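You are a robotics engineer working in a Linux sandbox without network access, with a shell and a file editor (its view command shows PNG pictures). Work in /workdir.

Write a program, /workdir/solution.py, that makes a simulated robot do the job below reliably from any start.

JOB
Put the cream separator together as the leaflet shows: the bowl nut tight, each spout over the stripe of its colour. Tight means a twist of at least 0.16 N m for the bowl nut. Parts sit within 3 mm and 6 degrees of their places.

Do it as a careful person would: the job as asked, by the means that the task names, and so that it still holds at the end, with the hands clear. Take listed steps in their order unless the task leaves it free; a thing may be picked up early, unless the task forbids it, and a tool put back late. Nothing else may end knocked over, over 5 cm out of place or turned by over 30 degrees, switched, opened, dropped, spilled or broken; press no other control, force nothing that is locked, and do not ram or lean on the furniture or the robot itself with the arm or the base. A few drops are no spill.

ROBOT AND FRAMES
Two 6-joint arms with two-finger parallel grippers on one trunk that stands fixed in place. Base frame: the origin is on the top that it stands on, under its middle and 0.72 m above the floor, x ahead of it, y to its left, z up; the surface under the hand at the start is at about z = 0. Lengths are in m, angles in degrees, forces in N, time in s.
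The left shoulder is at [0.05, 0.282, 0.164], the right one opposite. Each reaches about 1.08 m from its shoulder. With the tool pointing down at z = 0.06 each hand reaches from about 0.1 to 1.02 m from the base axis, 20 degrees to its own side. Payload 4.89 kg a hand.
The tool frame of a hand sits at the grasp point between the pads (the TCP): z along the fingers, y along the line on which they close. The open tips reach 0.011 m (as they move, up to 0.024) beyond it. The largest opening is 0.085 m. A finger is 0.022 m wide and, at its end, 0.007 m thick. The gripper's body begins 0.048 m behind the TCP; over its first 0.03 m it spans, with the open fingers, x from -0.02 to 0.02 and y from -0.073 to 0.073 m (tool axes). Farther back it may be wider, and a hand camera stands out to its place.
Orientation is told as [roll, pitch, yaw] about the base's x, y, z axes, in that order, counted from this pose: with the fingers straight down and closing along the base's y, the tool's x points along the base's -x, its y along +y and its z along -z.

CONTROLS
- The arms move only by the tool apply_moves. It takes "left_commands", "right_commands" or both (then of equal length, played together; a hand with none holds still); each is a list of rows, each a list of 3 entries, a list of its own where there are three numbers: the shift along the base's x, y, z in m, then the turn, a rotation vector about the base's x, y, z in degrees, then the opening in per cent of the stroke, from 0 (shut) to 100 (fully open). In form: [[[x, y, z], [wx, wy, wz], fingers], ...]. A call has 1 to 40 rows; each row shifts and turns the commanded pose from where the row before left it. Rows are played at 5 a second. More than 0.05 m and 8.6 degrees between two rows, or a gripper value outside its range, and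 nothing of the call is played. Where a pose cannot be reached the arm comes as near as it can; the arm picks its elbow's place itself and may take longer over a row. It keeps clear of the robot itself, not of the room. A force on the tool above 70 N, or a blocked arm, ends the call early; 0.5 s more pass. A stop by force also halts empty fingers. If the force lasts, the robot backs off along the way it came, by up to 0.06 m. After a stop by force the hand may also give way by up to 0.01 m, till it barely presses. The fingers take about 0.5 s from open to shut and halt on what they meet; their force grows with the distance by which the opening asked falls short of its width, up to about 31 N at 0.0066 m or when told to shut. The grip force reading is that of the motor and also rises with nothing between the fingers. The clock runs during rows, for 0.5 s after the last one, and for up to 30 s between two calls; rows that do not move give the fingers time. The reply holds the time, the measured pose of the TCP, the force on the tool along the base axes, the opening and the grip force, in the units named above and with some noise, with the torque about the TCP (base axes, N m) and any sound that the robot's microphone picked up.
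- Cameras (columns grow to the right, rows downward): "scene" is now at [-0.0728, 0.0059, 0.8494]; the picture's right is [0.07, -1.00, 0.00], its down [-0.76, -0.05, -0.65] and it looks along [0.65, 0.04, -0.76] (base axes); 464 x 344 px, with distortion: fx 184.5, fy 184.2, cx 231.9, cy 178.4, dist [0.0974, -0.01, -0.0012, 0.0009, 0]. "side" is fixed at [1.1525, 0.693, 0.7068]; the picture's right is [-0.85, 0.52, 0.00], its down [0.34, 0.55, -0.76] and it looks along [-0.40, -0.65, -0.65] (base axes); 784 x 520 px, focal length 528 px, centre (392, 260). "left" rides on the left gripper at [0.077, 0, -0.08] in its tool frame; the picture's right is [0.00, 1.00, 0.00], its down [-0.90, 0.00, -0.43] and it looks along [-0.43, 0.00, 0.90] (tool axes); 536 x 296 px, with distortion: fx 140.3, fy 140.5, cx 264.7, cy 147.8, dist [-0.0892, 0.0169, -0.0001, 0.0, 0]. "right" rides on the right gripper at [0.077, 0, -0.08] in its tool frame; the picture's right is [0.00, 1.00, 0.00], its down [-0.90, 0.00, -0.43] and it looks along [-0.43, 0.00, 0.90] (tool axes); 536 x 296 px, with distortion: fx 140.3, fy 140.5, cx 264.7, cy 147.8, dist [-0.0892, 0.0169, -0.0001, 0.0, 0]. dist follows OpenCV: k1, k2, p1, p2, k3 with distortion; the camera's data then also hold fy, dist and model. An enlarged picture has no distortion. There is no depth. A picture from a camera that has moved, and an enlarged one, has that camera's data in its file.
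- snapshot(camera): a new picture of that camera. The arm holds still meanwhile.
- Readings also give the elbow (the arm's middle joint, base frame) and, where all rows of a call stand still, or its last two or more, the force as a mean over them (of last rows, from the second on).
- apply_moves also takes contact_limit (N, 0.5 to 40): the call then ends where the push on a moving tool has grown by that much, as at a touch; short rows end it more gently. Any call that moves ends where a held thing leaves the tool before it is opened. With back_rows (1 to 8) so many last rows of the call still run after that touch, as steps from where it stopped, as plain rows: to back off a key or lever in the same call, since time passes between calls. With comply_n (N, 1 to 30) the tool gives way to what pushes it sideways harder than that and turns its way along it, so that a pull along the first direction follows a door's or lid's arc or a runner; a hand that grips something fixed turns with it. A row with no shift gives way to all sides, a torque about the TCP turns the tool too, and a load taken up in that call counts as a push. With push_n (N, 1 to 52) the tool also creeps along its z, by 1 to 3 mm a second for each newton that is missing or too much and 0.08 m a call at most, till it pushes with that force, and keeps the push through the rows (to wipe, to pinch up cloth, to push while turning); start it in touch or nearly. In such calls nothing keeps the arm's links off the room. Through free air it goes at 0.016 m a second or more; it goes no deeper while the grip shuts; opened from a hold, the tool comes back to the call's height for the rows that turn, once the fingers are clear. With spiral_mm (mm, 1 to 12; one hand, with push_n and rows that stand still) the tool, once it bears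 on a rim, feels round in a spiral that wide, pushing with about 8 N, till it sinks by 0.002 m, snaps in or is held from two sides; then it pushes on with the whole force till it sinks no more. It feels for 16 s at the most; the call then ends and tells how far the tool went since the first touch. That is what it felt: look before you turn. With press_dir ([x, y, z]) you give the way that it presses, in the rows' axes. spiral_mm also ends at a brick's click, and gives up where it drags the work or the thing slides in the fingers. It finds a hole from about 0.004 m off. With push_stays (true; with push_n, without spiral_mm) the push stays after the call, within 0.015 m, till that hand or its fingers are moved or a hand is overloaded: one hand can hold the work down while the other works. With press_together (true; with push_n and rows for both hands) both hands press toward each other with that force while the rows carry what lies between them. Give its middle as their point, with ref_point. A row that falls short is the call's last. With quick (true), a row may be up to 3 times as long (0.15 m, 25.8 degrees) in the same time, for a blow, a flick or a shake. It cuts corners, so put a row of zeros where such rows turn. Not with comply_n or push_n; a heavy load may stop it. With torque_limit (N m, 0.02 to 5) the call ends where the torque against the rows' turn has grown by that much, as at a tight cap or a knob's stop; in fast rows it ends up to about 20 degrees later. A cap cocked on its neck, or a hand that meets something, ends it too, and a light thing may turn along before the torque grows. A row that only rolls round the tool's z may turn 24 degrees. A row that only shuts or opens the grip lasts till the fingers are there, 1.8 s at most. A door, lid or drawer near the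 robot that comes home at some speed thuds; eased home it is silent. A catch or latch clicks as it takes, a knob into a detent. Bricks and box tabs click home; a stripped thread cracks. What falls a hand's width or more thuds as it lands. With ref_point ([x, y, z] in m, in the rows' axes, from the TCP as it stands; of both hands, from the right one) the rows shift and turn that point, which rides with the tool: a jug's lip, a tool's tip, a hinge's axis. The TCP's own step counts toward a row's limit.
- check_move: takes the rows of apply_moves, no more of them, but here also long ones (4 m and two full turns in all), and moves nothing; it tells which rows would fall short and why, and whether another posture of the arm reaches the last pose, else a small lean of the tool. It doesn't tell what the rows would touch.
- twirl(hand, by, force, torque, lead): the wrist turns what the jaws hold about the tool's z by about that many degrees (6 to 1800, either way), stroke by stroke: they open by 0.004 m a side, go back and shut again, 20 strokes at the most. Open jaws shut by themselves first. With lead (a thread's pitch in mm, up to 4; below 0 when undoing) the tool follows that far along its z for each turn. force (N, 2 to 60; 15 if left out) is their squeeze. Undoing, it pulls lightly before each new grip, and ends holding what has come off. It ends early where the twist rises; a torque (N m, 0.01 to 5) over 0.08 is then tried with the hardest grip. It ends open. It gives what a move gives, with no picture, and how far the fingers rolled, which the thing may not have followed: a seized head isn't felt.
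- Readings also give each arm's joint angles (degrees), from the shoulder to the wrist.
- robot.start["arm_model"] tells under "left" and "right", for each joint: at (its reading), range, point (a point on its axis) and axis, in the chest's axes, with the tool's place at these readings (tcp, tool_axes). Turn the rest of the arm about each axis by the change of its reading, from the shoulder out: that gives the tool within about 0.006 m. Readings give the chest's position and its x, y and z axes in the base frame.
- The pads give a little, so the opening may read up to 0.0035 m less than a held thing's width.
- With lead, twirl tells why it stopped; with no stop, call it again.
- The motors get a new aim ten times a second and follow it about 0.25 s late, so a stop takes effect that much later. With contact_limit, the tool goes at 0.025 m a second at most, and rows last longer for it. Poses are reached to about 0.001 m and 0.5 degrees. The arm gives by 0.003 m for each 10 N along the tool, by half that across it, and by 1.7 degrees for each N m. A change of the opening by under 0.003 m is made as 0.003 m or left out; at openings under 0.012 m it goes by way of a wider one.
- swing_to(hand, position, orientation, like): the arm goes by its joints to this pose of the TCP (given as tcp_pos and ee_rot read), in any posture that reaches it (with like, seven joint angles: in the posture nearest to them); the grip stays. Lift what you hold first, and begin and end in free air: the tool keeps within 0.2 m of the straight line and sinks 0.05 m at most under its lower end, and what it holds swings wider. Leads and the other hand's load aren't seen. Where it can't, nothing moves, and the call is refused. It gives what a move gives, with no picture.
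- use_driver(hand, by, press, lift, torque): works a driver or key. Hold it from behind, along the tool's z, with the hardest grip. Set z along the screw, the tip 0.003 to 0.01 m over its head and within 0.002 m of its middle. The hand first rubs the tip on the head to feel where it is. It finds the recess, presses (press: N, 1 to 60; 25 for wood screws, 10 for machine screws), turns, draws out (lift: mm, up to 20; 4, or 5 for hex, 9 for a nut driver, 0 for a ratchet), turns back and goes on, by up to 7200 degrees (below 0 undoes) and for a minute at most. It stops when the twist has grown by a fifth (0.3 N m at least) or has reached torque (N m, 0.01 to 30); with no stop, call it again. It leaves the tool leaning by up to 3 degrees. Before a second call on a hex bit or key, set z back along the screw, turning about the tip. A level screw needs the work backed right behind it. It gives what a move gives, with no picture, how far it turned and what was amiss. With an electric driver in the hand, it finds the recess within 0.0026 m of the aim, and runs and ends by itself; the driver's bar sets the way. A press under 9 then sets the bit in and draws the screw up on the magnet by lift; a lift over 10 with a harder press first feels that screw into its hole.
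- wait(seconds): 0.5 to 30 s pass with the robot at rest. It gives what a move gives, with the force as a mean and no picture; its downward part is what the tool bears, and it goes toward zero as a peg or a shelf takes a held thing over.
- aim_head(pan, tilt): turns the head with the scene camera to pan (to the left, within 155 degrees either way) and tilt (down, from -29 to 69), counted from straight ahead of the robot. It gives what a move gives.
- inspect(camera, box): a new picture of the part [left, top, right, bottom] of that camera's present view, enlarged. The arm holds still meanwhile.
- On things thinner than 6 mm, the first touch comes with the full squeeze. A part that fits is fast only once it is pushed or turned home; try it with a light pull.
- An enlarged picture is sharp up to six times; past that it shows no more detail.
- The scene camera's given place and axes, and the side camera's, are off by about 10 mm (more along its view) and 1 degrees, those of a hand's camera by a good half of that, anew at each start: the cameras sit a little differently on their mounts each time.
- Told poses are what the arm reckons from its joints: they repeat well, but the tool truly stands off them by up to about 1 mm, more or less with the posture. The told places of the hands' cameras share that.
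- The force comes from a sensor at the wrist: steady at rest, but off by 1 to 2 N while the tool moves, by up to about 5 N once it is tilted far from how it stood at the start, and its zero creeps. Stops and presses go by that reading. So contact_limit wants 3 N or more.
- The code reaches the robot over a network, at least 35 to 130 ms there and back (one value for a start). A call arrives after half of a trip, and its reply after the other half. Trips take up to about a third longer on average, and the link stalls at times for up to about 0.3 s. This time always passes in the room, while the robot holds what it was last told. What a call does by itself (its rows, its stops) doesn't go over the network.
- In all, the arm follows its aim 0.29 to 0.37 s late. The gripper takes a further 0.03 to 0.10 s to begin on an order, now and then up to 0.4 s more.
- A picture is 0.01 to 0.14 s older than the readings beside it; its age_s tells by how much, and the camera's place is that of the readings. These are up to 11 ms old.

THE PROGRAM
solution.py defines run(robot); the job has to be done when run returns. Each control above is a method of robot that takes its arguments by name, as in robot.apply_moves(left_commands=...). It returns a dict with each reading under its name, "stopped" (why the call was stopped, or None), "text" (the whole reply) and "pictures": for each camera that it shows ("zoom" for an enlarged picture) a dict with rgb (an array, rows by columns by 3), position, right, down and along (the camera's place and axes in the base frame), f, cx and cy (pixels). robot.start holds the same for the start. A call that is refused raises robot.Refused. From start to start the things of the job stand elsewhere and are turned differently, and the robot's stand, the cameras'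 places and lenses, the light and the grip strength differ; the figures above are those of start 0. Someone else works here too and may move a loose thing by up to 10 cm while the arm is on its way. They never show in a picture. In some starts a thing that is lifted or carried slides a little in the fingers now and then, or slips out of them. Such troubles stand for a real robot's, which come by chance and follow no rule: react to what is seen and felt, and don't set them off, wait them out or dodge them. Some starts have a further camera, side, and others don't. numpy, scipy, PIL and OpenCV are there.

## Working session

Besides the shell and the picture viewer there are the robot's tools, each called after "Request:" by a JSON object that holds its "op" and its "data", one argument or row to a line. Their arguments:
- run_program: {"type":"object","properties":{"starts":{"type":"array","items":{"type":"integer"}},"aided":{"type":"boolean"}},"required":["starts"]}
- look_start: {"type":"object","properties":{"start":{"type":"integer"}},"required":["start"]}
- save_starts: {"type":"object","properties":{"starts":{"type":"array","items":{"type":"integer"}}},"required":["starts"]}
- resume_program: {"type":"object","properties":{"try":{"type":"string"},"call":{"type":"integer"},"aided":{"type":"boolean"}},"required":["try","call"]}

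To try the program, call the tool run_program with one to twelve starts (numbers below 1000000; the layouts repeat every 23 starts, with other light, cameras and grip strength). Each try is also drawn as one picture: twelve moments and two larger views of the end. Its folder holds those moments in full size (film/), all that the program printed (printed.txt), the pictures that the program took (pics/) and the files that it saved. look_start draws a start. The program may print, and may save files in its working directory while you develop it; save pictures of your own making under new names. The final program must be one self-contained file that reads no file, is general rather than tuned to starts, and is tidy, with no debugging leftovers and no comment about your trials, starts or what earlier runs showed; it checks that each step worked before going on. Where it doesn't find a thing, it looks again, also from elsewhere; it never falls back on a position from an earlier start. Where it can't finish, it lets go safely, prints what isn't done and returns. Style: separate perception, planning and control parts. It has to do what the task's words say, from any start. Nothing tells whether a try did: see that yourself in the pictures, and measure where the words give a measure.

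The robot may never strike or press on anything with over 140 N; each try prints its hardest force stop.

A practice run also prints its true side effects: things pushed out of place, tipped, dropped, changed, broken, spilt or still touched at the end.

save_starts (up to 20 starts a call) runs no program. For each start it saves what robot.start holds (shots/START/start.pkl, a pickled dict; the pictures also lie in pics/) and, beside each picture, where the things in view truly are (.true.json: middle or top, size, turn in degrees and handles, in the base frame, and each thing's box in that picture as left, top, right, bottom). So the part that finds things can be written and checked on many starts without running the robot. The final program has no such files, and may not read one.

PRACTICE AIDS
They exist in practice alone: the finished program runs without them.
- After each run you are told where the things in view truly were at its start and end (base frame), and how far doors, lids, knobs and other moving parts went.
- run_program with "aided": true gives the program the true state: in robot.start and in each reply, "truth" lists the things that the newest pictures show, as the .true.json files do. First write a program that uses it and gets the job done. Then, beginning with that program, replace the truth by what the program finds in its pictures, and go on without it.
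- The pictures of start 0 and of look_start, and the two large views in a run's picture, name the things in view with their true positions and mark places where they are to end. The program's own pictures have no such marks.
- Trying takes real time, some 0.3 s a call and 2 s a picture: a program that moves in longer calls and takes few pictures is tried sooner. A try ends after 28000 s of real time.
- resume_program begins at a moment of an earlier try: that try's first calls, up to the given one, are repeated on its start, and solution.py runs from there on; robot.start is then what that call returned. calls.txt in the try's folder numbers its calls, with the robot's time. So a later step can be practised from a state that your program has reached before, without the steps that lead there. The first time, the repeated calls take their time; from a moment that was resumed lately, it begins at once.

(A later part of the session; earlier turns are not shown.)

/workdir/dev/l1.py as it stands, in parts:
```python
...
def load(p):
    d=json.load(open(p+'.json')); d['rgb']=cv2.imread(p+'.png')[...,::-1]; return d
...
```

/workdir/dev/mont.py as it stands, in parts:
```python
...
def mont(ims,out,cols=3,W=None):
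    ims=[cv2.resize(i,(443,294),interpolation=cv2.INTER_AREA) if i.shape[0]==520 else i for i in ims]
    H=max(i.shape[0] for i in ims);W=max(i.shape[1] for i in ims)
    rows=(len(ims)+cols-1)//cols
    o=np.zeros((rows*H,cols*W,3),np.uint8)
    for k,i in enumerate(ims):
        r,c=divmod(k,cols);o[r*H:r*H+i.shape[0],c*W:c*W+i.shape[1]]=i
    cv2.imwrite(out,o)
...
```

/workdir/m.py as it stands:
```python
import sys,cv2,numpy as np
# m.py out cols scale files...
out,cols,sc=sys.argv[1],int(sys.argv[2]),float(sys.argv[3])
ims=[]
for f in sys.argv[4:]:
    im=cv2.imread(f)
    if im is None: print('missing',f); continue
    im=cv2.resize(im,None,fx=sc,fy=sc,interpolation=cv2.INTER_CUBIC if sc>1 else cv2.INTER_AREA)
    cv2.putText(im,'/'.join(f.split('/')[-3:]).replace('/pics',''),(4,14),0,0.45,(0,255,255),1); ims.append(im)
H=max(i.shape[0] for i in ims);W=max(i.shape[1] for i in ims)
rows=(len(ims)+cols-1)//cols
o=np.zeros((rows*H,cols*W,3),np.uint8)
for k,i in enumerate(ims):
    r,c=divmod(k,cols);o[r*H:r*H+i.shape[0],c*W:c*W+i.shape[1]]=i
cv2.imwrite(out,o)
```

View /workdir/start0/pics/000_side.png

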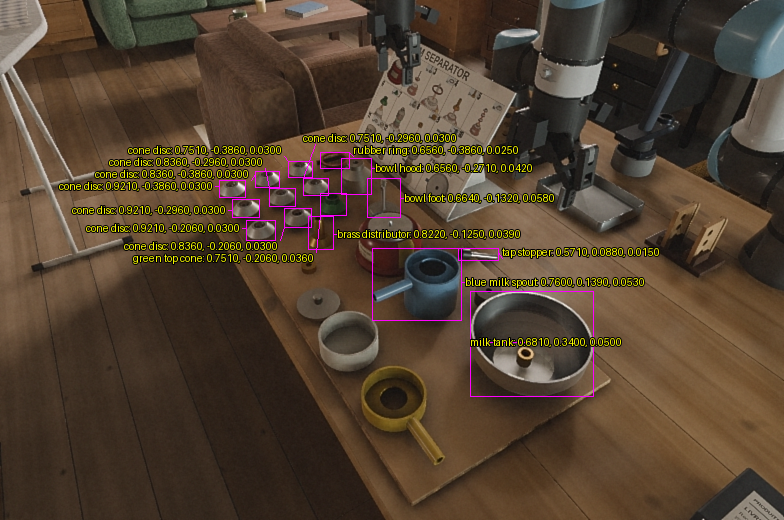

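View /workdir/start0/pics/000_scene.png

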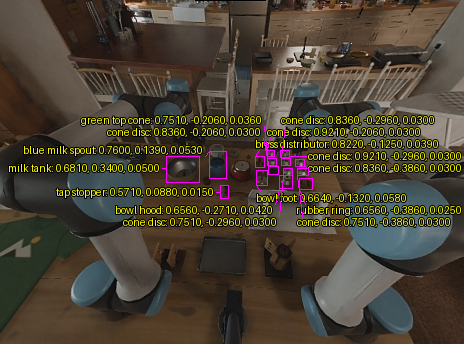

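```bash
cd /workdir; cat dev/geo.py; ls runs/006_start0 runs/006_start0/film; cat runs/006_start0/calls.txt | tail -30; python3 -c "
import pickle
s=pickle.load(open('shots/0/start.pkl','rb'))
print(s.keys()); import pprint; pprint.pprint(s['arm_model'],width=200)"
```

```text
"measure the profiles"
import pickle,sys,copy
for f in ['00_head','10_geometry','30_vision']: exec(open(f'/workdir/src/{f}.py').read())
sys.path.insert(0,'/workdir/dev'); from mont import mont,lab
class Shape:
    def __init__(s,*pieces):
        s.pieces=[(Lathe(o),p) for o,p in pieces]
def tubepose(r,z,deg): return Pose([r*MM,0,z*MM],turn('y',90+deg))
def views(run):
    L=pickle.load(open(f'/workdir/runs/{run}/log.pkl','rb'))
    for e in L:
        e['view']=View(e['pic'],None,Pose(*e['tcp']) if 'tcp' in e else None,e.get('w',.085))
    return L
def draw(v,items,t='',sc=1,gamma=.75):
    im=lab(cv2.resize(v.rgb.astype(np.uint8),None,fx=sc,fy=sc,interpolation=cv2.INTER_CUBIC),t,gamma)
    for shape,pose in items:
        P,T=v.edges(shape,pose,v.pixel_size(pose.p)*7)
        for u in (v.project(P)+.5)*sc-.5: cv2.circle(im,(int(u[0]*16),int(u[1]*16)),12,(0,255,0),-1,cv2.LINE_AA,4)
    return im
def grid(span,step):
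    a=np.arange(-span,span+1e-9,step); return np.array([[x,y,0] for x in a for y in a])
def coarse(v,shape,pose,span,step):
    P,T=v.edges(shape,pose,v.pixel_size(pose.p)*8)
    if len(P)<10: return None,0
    g=grid(span,step); s=v.agreement(P,T,0.5*step/v.pixel_size(pose.p),g).mean(1); k=s.argmax()
    return pose.shifted(g[k]),s[k]
def coarse3(v,shape,pose,span,dz=.015):
    best=(None,-1)
    ray=unit(pose.p-v.camera.p)
    for d in np.arange(-dz,dz+1e-9,.003):
        p,s=coarse(v,shape,pose.shifted(ray*d),span,.001)
        if p is not None and s>best[1]: best=(p,s)
    return best
def bundle(obs,prof,poses,mounts,free_prof,spans=(4,3,3,2,2,2,1.5,1.5),free_mount=True,zfree=(),sig=.002):
    """obs: (view,hand,shape name,pose key). prof: name -> list of [outline,place]. """
    idx={};n=0
    def add(k,m):
        nonlocal n; idx[k]=n; n+=m
    for h in mounts: add(('m',h),6)
    for k in poses: add(('p',k),4)
    for s in prof:
        for j,(o,pl) in enumerate(prof[s]): add(('s',s,j),2*len(o))
    for span in spans:
        H=np.zeros((n,n));b=np.zeros(n);res=[]
        shapes={s:Shape(*prof[s]) for s in prof}
        for v,h,s,k in obs:
            v.camera=v.told*mounts[h]; pose=poses[k]
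            P,T=v.edges(shapes[s],pose,v.pixel_size(pose.p)*4)
            if len(P)<5: res.append((0,0,0)); continue
            off,w,a=v.offsets(P,T,span+.5)
            w=w*np.clip(1-(off/span)**2,0,1)**2
            J=np.zeros((len(P),n))
            i=idx['p',k]; J[:,i:i+3]=a; J[:,i+3]=np.cross(P-pose.p,a)[:,2] if len(prof[s])>1 else 0
            i=idx['m',h]; J[:,i:i+3]=-a@v.camera.R; J[:,i+3:i+6]=-np.cross(P-v.camera.p,a)@v.camera.R
            if s in free_prof:
              for j,(lat,pl) in enumerate(shapes[s].pieces):
                fr=pose*pl; q=fr.into(P); al=a@fr.R; r=np.hypot(q[:,0],q[:,1]); rz=np.c_[r,q[:,2]]
                t=np.clip(((rz[:,None]-lat.corners)*lat.sides).sum(2)/(lat.sides**2).sum(1),0,1)
                d=np.linalg.norm(rz[:,None]-lat.corners-t[...,None]*lat.sides,axis=2); m=d.argmin(1); ar=np.arange(len(P)); t=t[ar,m]; on=d[ar,m]<1e-6
                dr=(al[:,0]*q[:,0]+al[:,1]*q[:,1])/np.maximum(r,1e-9)*on; dz=al[:,2]*on; i=idx['s',s,j]; m2=(m+1)%len(lat.corners)
                J[ar,i+2*m]+=dr*(1-t);J[ar,i+2*m+1]+=dz*(1-t);J[ar,i+2*m2]+=dr*t;J[ar,i+2*m2+1]+=dz*t
            H+=J.T@(J*w[:,None]); b+=J.T@(w*off); res.append((np.sqrt((w*off**2).sum()/max(w.sum(),1e-9)),w.mean(),len(P)))
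        D=np.full(n,1/.001**2*3)
        for h in mounts: D[idx['m',h]:idx['m',h]+6]=1e2 if free_mount else 1e16
        for k in poses:
            D[idx['p',k]:idx['p',k]+4]=[1e3,1e3,1e3 if k in zfree else 1e16,1]
        for s in prof:
            for j,(o,pl) in enumerate(prof[s]):
                i=idx['s',s,j]
                for c,pt in enumerate(o):
                    if pt[0]==0: D[i+2*c]=1e16
                    if (pt[1]==0 and s!='disc') or (s=='disc' and pt[1]==16.5): D[i+2*c+1]=1e16
        x=np.linalg.solve(H+np.diag(D),b)
        for h in mounts: i=idx['m',h]; mounts[h]=mounts[h]*Pose(x[i:i+3],spin(x[i+3:i+6]))
        for k in poses: i=idx['p',k]; poses[k]=Pose(poses[k].p+x[i:i+3],spin([0,0,x[i+3]])@poses[k].R)
        for s in free_prof:
            for j,(o,pl) in enumerate(prof[s]):
                i=idx['s',s,j]
                prof[s][j]=([(pt[0] and pt[0]+x[i+2*c]*1000,round(pt[1]+x[i+2*c+1]*1000,3),*pt[2:]) for c,pt in enumerate(o)],pl)
    for v,h,s,k in obs: v.camera=v.told*mounts[h]
    return res
def pp(o): return '['+', '.join('('+', '.join(f'{x:.1f}'.rstrip('0').rstrip('.') if x else '0' for x in c)+')' for c in o)+']'
def pm(m): return np.round(m.p*1000,2),np.round(Rotation.from_matrix(m.R).as_rotvec(degrees=True),3)
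def mount_from_points(rows,keys):
    "rows: (told camera pose, point in camera frame, key); keys: key->world point (z fixed)"
    from scipy.optimize import least_squares
    ks=list(keys)
    def f(x):
        m=Pose(x[:3],spin(x[3:6])); out=[x[:3]*.02,x[3:6]*.02]
        for told,q,k in rows:
            i=6+2*ks.index(k); e=(told*m).into(keys[k]+np.r_[x[i:i+2],0])-q; u=unit(q); out.append(e-.8*u*(e@u))
        return np.concatenate(out)
    r=least_squares(f,np.zeros(6+2*len(ks)),loss='soft_l1',f_scale=.0005,x_scale=.01); x=r.x
    return Pose(x[:3],spin(x[3:6])),{k:keys[k]+np.r_[x[6+2*i:8+2*i],0] for i,k in enumerate(ks)},r.fun[6:].reshape(-1,3)

def rzmap(vs,c,rs,zs,blur=.7):
    phi=np.linspace(0,2*np.pi,60,endpoint=False); acc=np.zeros((len(zs),len(rs))); cnt=acc+1e-9
    for v in vs:
        for j,r in enumerate(rs):
            P=np.c_[r*np.cos(phi),r*np.sin(phi),phi*0]+[c[0],c[1],0]; T=np.c_[-np.sin(phi),np.cos(phi),phi*0]
            acc[:,j]+=v.agreement(P+[0,0,zs.mean()],T,blur,(zs-zs.mean())[:,None]*UP).mean(1)
    return acc/len(vs)
def rzpic(vs,c,rmax,zmax,name,z0=.01):
    rs=np.arange(.002,rmax,.00025); zs=np.arange(z0-.003,z0+zmax,.0005); M=rzmap(vs,c,rs,zs)
    from scipy.ndimage import maximum_filter
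    pk=(M==maximum_filter(M,(7,5)))&(M>.35*M.max()); i,j=np.nonzero(pk); o=np.argsort(-M[i,j])[:12]
    print(name,np.round(c,4),' '.join(f'({rs[j[k]]*1000:.1f},{(zs[i[k]]-z0)*1000:.1f}):{M[i[k],j[k]]:.2f}' for k in o))
    im=cv2.applyColorMap((np.clip(M[::-1]/M.max(),0,1)*255).astype(np.uint8),cv2.COLORMAP_INFERNO)
    im=cv2.resize(im,None,fx=1,fy=2); cv2.putText(im,name,(2,12),0,.4,(255,255,255)); return im
runs/006_start0:
calls.txt
film
film.png
log.pkl
pics
printed.txt
solution.py

runs/006_start0/film:
00_0s.png
01_20s.png
02_43s.png
03_60s.png
04_84s.png
05_104s.png
06_131s.png
07_157s.png
08_185s.png
09_218s.png
10_272s.png
11_306s.png
176 262.0 s apply_moves
177 263.4 s apply_moves
178 264.7 s apply_moves
179 266.6 s apply_moves
180 268.8 s apply_moves
181 268.9 s inspect
182 272.3 s apply_moves
183 273.5 s apply_moves
184 274.8 s apply_moves
185 274.9 s inspect
186 277.7 s apply_moves
187 280.0 s apply_moves
188 281.3 s apply_moves
189 282.4 s apply_moves
190 284.6 s apply_moves
191 286.9 s apply_moves
192 287.0 s inspect
193 291.3 s apply_moves
194 292.5 s apply_moves
195 293.6 s apply_moves
196 293.7 s inspect
197 296.5 s apply_moves
198 298.1 s apply_moves
199 299.4 s apply_moves
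200 300.5 s apply_moves
201 302.5 s apply_moves
202 304.5 s apply_moves
203 304.7 s inspect
204 306.1 s apply_moves
205 306.2 s inspect
dict_keys(['stopped', 'text', 'time', 'left_tcp_pos', 'left_ee_rot', 'left_contact_force', 'left_moment', 'left_gripper_width', 'left_grasp_force', 'left_joint angles', 'left_elbow', 'right_tcp_pos', 'right_ee_rot', 'right_contact_force', 'right_moment', 'right_gripper_width', 'right_grasp_force', 'right_joint angles', 'right_elbow', 'chest position', 'chest axes', 'head pan, tilt', 'pictures', 'arm_model'])
{'left': {'at': [4.19, 11.24, 0.0, 86.83, 98.05, 90.01, 4.22],
          'axis': [[0.0, 0.0, -1.0], [0.0731, 0.9973, 0.0], [0.0, 0.0, 0.0], [0.0731, 0.9973, 0.0], [-0.0731, -0.9973, 0.0], [0.9973, -0.0731, -0.0004], [0.0004, -0.0001, 1.0]],
          'point': [[0.06, 0.42, 0.0], [0.0499, 0.2824, 0.0], [0.0499, 0.2824, 0.0], [0.1421, 0.407, 0.4169], [0.5292, 0.3786, 0.3618], [0.5199, 0.2519, 0.3618], [0.6196, 0.2446, 0.2618]],
          'range': [[-170.0, 170.0], [-95.0, 112.0], [0.0, 0.0], [2.0, 164.0], [-66.0, 273.0], [-170.0, 170.0], [-175.0, 175.0]],
          'slides': [False, False, False, False, False, False, False],
          'tcp': [0.6196, 0.2446, 0.1197],
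          'tool_axes': [[-1.0, -0.0005, 0.0004], [-0.0005, 1.0, 0.0001], [-0.0004, 0.0001, -1.0]]},
 'right': {'at': [7.99, 8.75, 0.0, 88.57, 97.38, 90.04, 8.01],
           'axis': [[0.0, 0.0, 1.0], [-0.1391, 0.9903, 0.0], [0.0, 0.0, 0.0], [-0.1391, 0.9903, 0.0], [0.1391, -0.9903, 0.0], [-0.9903, -0.1391, -0.0011], [0.0012, -0.0005, -1.0]],
           'point': [[0.06, -0.42, 0.0], [0.0408, -0.2833, 0.0], [0.0408, -0.2833, 0.0], [0.123, -0.4041, 0.4201], [0.5081, -0.35, 0.3702], [0.4904, -0.2242, 0.3702], [0.5896, -0.2104, 0.2703]],
           'range': [[-170.0, 170.0], [-95.0, 112.0], [0.0, 0.0], [2.0, 164.0], [-66.0, 273.0], [-170.0, 170.0], [-175.0, 175.0]],
           'slides': [False, False, False, False, False, False, False],
           'tcp': [0.5897, -0.2104, 0.1282],
           'tool_axes': [[-1.0, 0.0003, -0.0012], [0.0003, 1.0, -0.0005], [0.0012, -0.0005, -1.0]]}}
```

```bash
cd /workdir; ls runs/002_start0 runs/002_start0/pics runs/003_start0 | head -60; tail -20 runs/006_start0/printed.txt; cat shots/0/pics/*side.true.json | head -c 2500
```

```text
runs/002_start0:
calls.txt
film
film.png
pics
printed.txt
solution.py

runs/002_start0/pics:
000_left.json
000_left.png
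000_right.json
000_right.png
000_scene.json
000_scene.png
000_side.json
000_side.png
001_zoom.json
001_zoom.png
002_zoom.json
002_zoom.png
003_zoom.json
003_zoom.png
004_zoom.json
004_zoom.png
005_zoom.json
005_zoom.png
006_zoom.json
006_zoom.png
007_zoom.json
007_zoom.png
008_zoom.json
008_zoom.png
009_zoom.json
009_zoom.png

runs/003_start0:
calls.txt
film
film.png
pics
printed.txt
solution.py
  > stops so far: 3
  > hardest press of base, trunk or arm so far: 81 N
  > stops so far: 3
  > hardest press of base, trunk or arm so far: 81 N
  > stops so far: 3
nut grip t 300.5 p [0.8811, -0.058, 0.0648] rot [1.4, -5.0, 0.5] F [-0.6, 0.0, 0.5] M [0.02, -0.08, 0.0] w 0.0 gf 25.3 
  > right hand out of reach, approached as far as the arm can: row 6 (row 6: joint 3 at its end (1 is at the shoulder); short by 0.021 m and 0.0 degrees)
  > the right upper arm leant on something, up to 79 N
  > hardest press of base, trunk or arm so far: 81 N
  > stops so far: 4
  > stopped in row 6 (right hand): the arm was blocked (upper arm on something outside); the commanded pose is now the measured one
  > the right upper arm leant on something, up to 63 N
  > hardest press of base, trunk or arm so far: 81 N
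  > stops so far: 4
over t 304.5 p [0.7216, -0.0138, 0.2159] rot [1.7, -6.0, 0.5] F [0.5, -0.1, 0.1] M [0.03, 0.04, -0.01] w 0.0 gf 25.2 
  > hardest press of base, trunk or arm so far: 81 N
  > stops so far: 4
  > stopped in row 4 (right hand): the force on the tool changed by as much as was asked; the commanded pose now lies on the row's line, as far along as the tool got
down t 306.1 p [0.7216, -0.0138, 0.2066] rot [1.7, -5.9, 0.4] F [-0.6, 0.1, 1.0] M [-0.02, -0.07, -0.01] w 0.0 gf 25.1 
bottom z 0.1801
{"time_s": 0.0, "things": [{"name": "bowl foot", "centre": [0.664, -0.132, 0.058], "size": [0.072, 0.072, 0.096], "yaw": -93.0, "tilt": 0, "foot_top_z": [0.01, 0.106], "box": [367, 178, 400, 217]}, {"name": "brass distributor", "centre": [0.822, -0.125, 0.039], "size": [0.052, 0.052, 0.058], "yaw": -15.0, "tilt": 0, "foot_top_z": [0.01, 0.068], "box": [308, 216, 333, 249]}, {"name": "cone disc", "centre": [0.921, -0.386, 0.03], "size": [0.058, 0.058, 0.016], "yaw": 90.0, "tilt": 0, "foot_top_z": [0.022, 0.038], "box": [219, 180, 245, 197]}, {"name": "cone disc", "centre": [0.921, -0.296, 0.03], "size": [0.058, 0.058, 0.016], "yaw": 90.0, "tilt": 0, "foot_top_z": [0.022, 0.038], "box": [232, 199, 259, 217]}, {"name": "rubber ring", "centre": [0.656, -0.386, 0.025], "size": [0.071, 0.071, 0.005], "yaw": 90.0, "tilt": 0, "foot_top_z": [0.022, 0.027], "box": [320, 152, 349, 168]}, {"name": "cone disc", "centre": [0.921, -0.206, 0.03], "size": [0.058, 0.058, 0.016], "yaw": 90.0, "tilt": 0, "foot_top_z": [0.022, 0.038], "box": [246, 220, 275, 240]}, {"name": "cone disc", "centre": [0.836, -0.386, 0.03], "size": [0.058, 0.058, 0.016], "yaw": 90.0, "tilt": 0, "foot_top_z": [0.022, 0.038], "box": [255, 171, 279, 187]}, {"name": "cone disc", "centre": [0.836, -0.296, 0.03], "size":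 [0.058, 0.058, 0.016], "yaw": 90.0, "tilt": 0, "foot_top_z": [0.022, 0.038], "box": [269, 188, 295, 206]}, {"name": "bowl hood", "centre": [0.656, -0.271, 0.042], "size": [0.071, 0.071, 0.064], "yaw": 90.0, "tilt": 0, "foot_top_z": [0.01, 0.074], "box": [341, 158, 371, 194]}, {"name": "cone disc", "centre": [0.836, -0.206, 0.03], "size": [0.058, 0.058, 0.016], "yaw": 90.0, "tilt": 0, "foot_top_z": [0.022, 0.038], "box": [284, 208, 311, 227]}, {"name": "cone disc", "centre": [0.751, -0.386, 0.03], "size": [0.058, 0.058, 0.016], "yaw": 90.0, "tilt": 0, "foot_top_z": [0.022, 0.038], "box": [288, 161, 312, 177]}, {"name": "cone disc", "centre": [0.751, -0.296, 0.03], "size": [0.058, 0.058, 0.016], "yaw": 90.0, "tilt": 0, "foot_top_z": [0.022, 0.038], "box": [303, 178, 328, 195]}, {"name": "milk tank", "centre": [0.681, 0.34, 0.05], "size": [0.184, 0.184, 0.08], "yaw": 68.0, "tilt": 0, "foot_top_z": [0.01, 0.09], "box": [470, 291, 593, 396]}, {"name": "green top cone", "centre": [0.751, -0.206, 0.036], "size": [0.058, 0.058, 0.027], "yaw": 90.0, "tilt": 0, "foot_top_z": [0.022, 0.049], "box": [320, 193, 346, 215]}, {"name": "blue milk spout", "centre": [0.76, 0.139, 0.053], "size": [0.166, 0.0
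```

View /workdir/runs/006_start0/film.png

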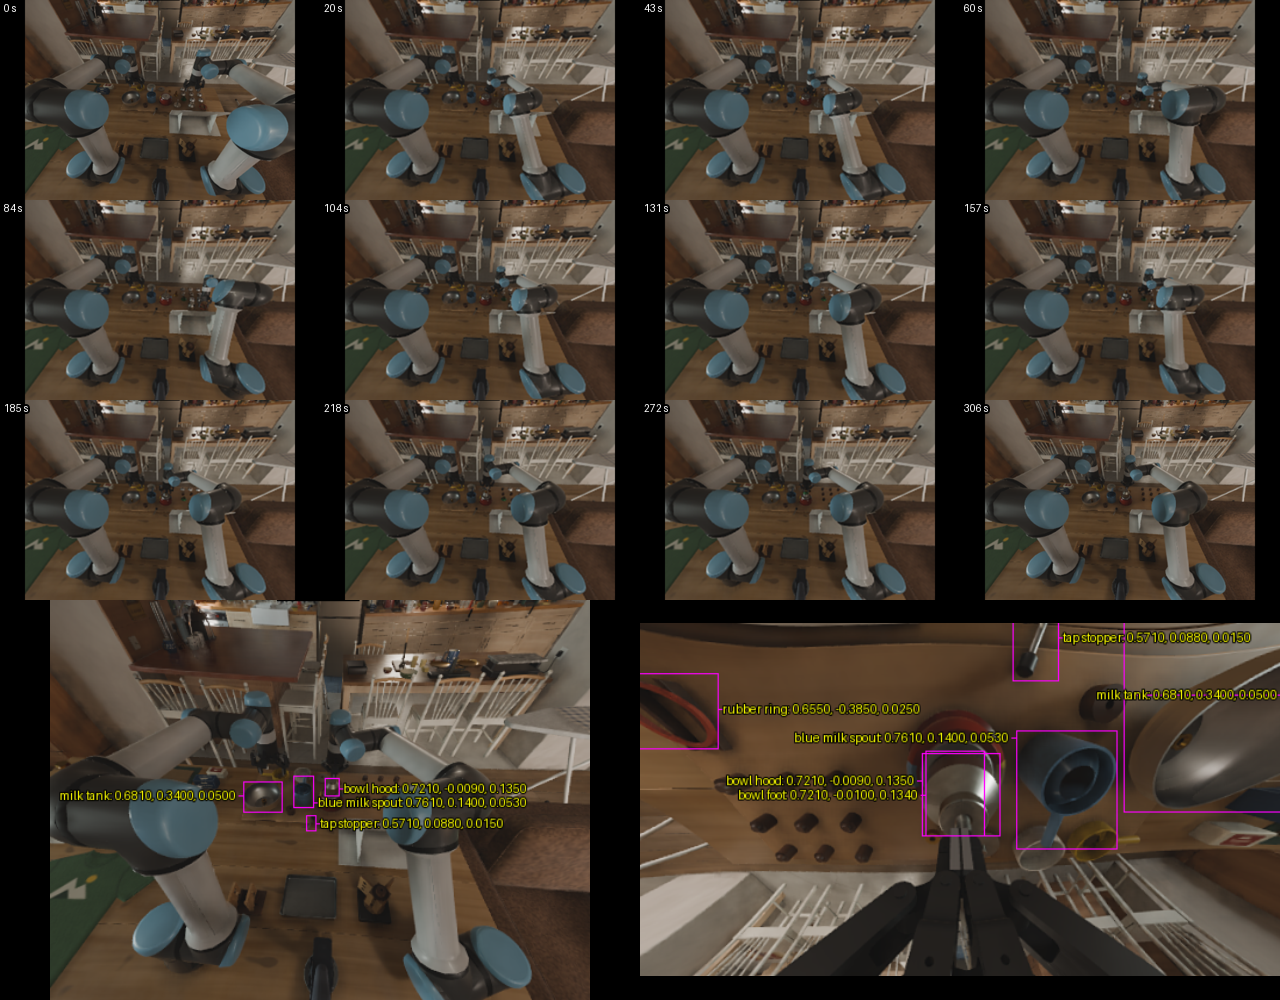

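```bash
cd /workdir; python3 m.py tmp/a.png 3 1 runs/002_start0/pics/00[1-9]_zoom.png; ls shots/*/pics | head -30
```

```text
shots/0/pics:
000_left.json
000_left.png
000_left.true.json
000_right.json
000_right.png
000_right.true.json
000_scene.json
000_scene.png
000_scene.true.json
000_side.json
000_side.png
000_side.true.json

shots/1/pics:
000_left.json
000_left.png
000_left.true.json
000_right.json
000_right.png
000_right.true.json
000_scene.json
000_scene.png
000_scene.true.json
000_side.json
000_side.png
000_side.true.json

shots/10/pics:
000_left.json
```

View /workdir/tmp/a.png

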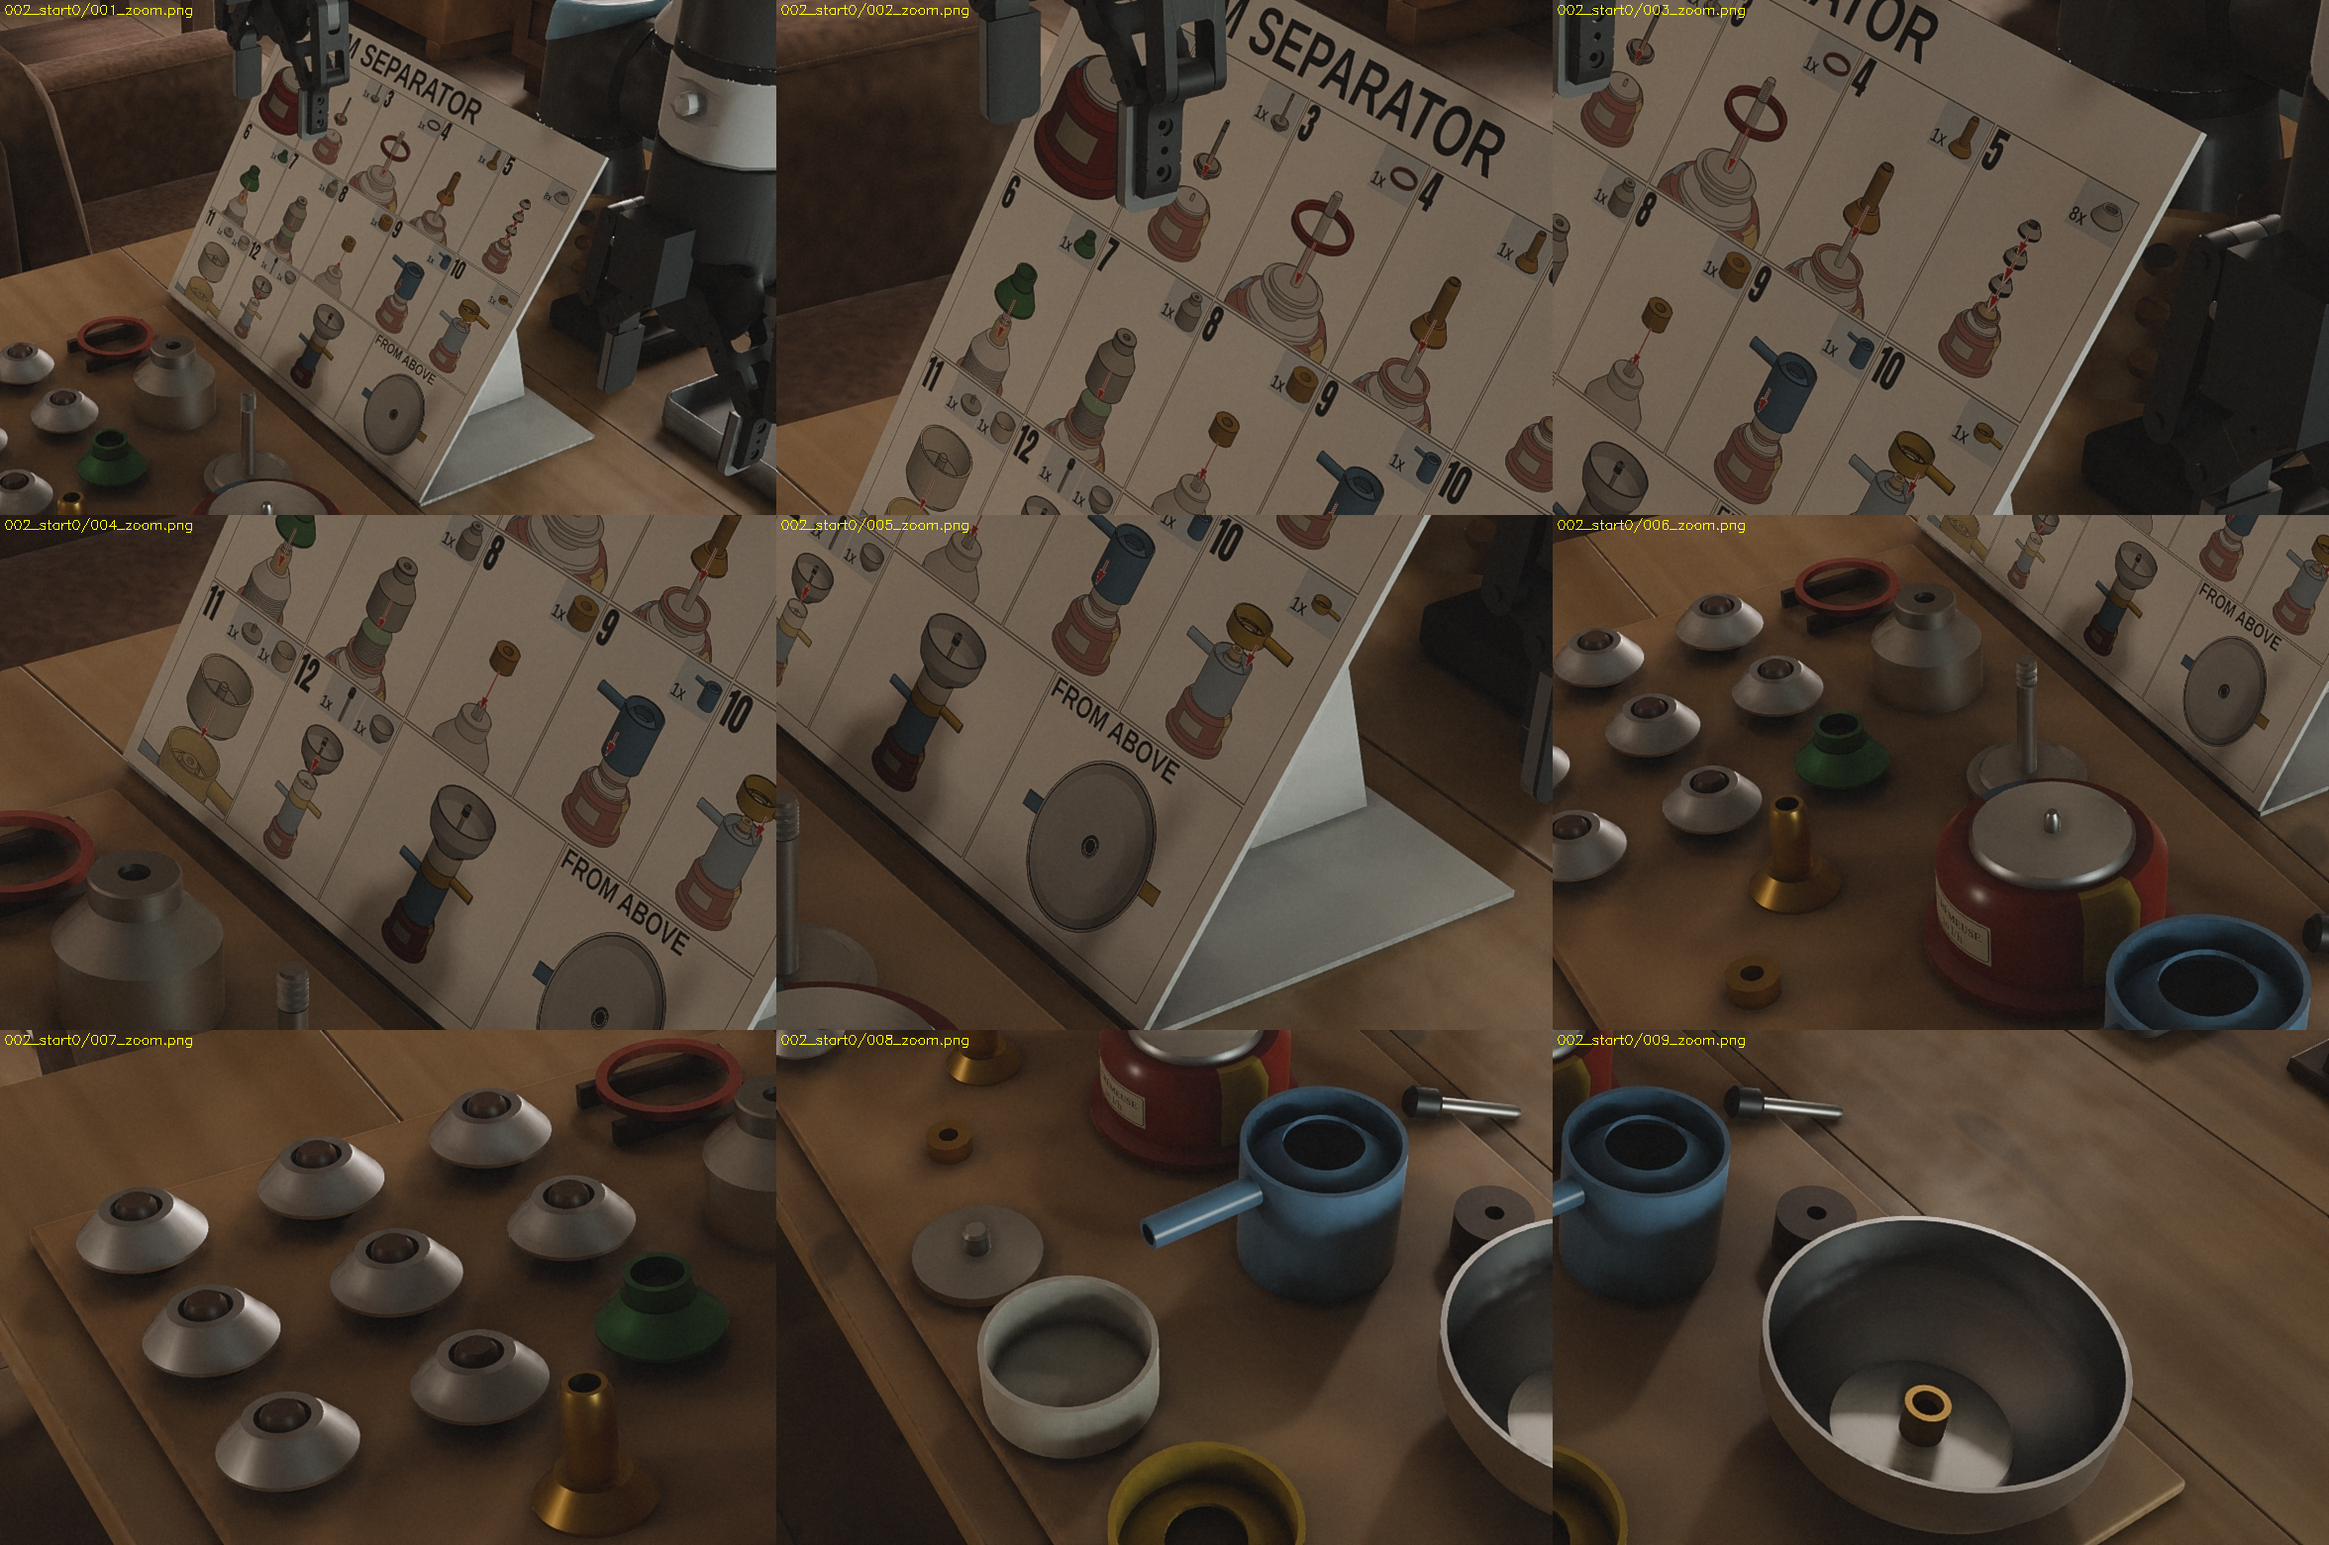

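```bash
cd /workdir; cat > dev/ov.py <<'E'
import pickle,cv2,numpy as np,sys
sys.path.insert(0,'dev'); from mont import *
ims=[]
for s in map(int,sys.argv[1:]):
    d=pickle.load(open(f'shots/{s}/start.pkl','rb'))['pictures']
    if 'side' in d: im=d['side']['rgb'][20:500,130:700]
    else: im=cv2.resize(d['scene']['rgb'][110:270,135:325],(570,480),interpolation=cv2.INTER_CUBIC)
    ims.append(lab(im,s,.7))
mont(ims,'tmp/a.png',3)
E
python3 dev/ov.py 1 2 3 4 5 7 8 9 10; cp tmp/a.png tmp/b.png; python3 dev/ov.py 11 12 13 14 15 16 17 18 19
```

```text
(no output)
```

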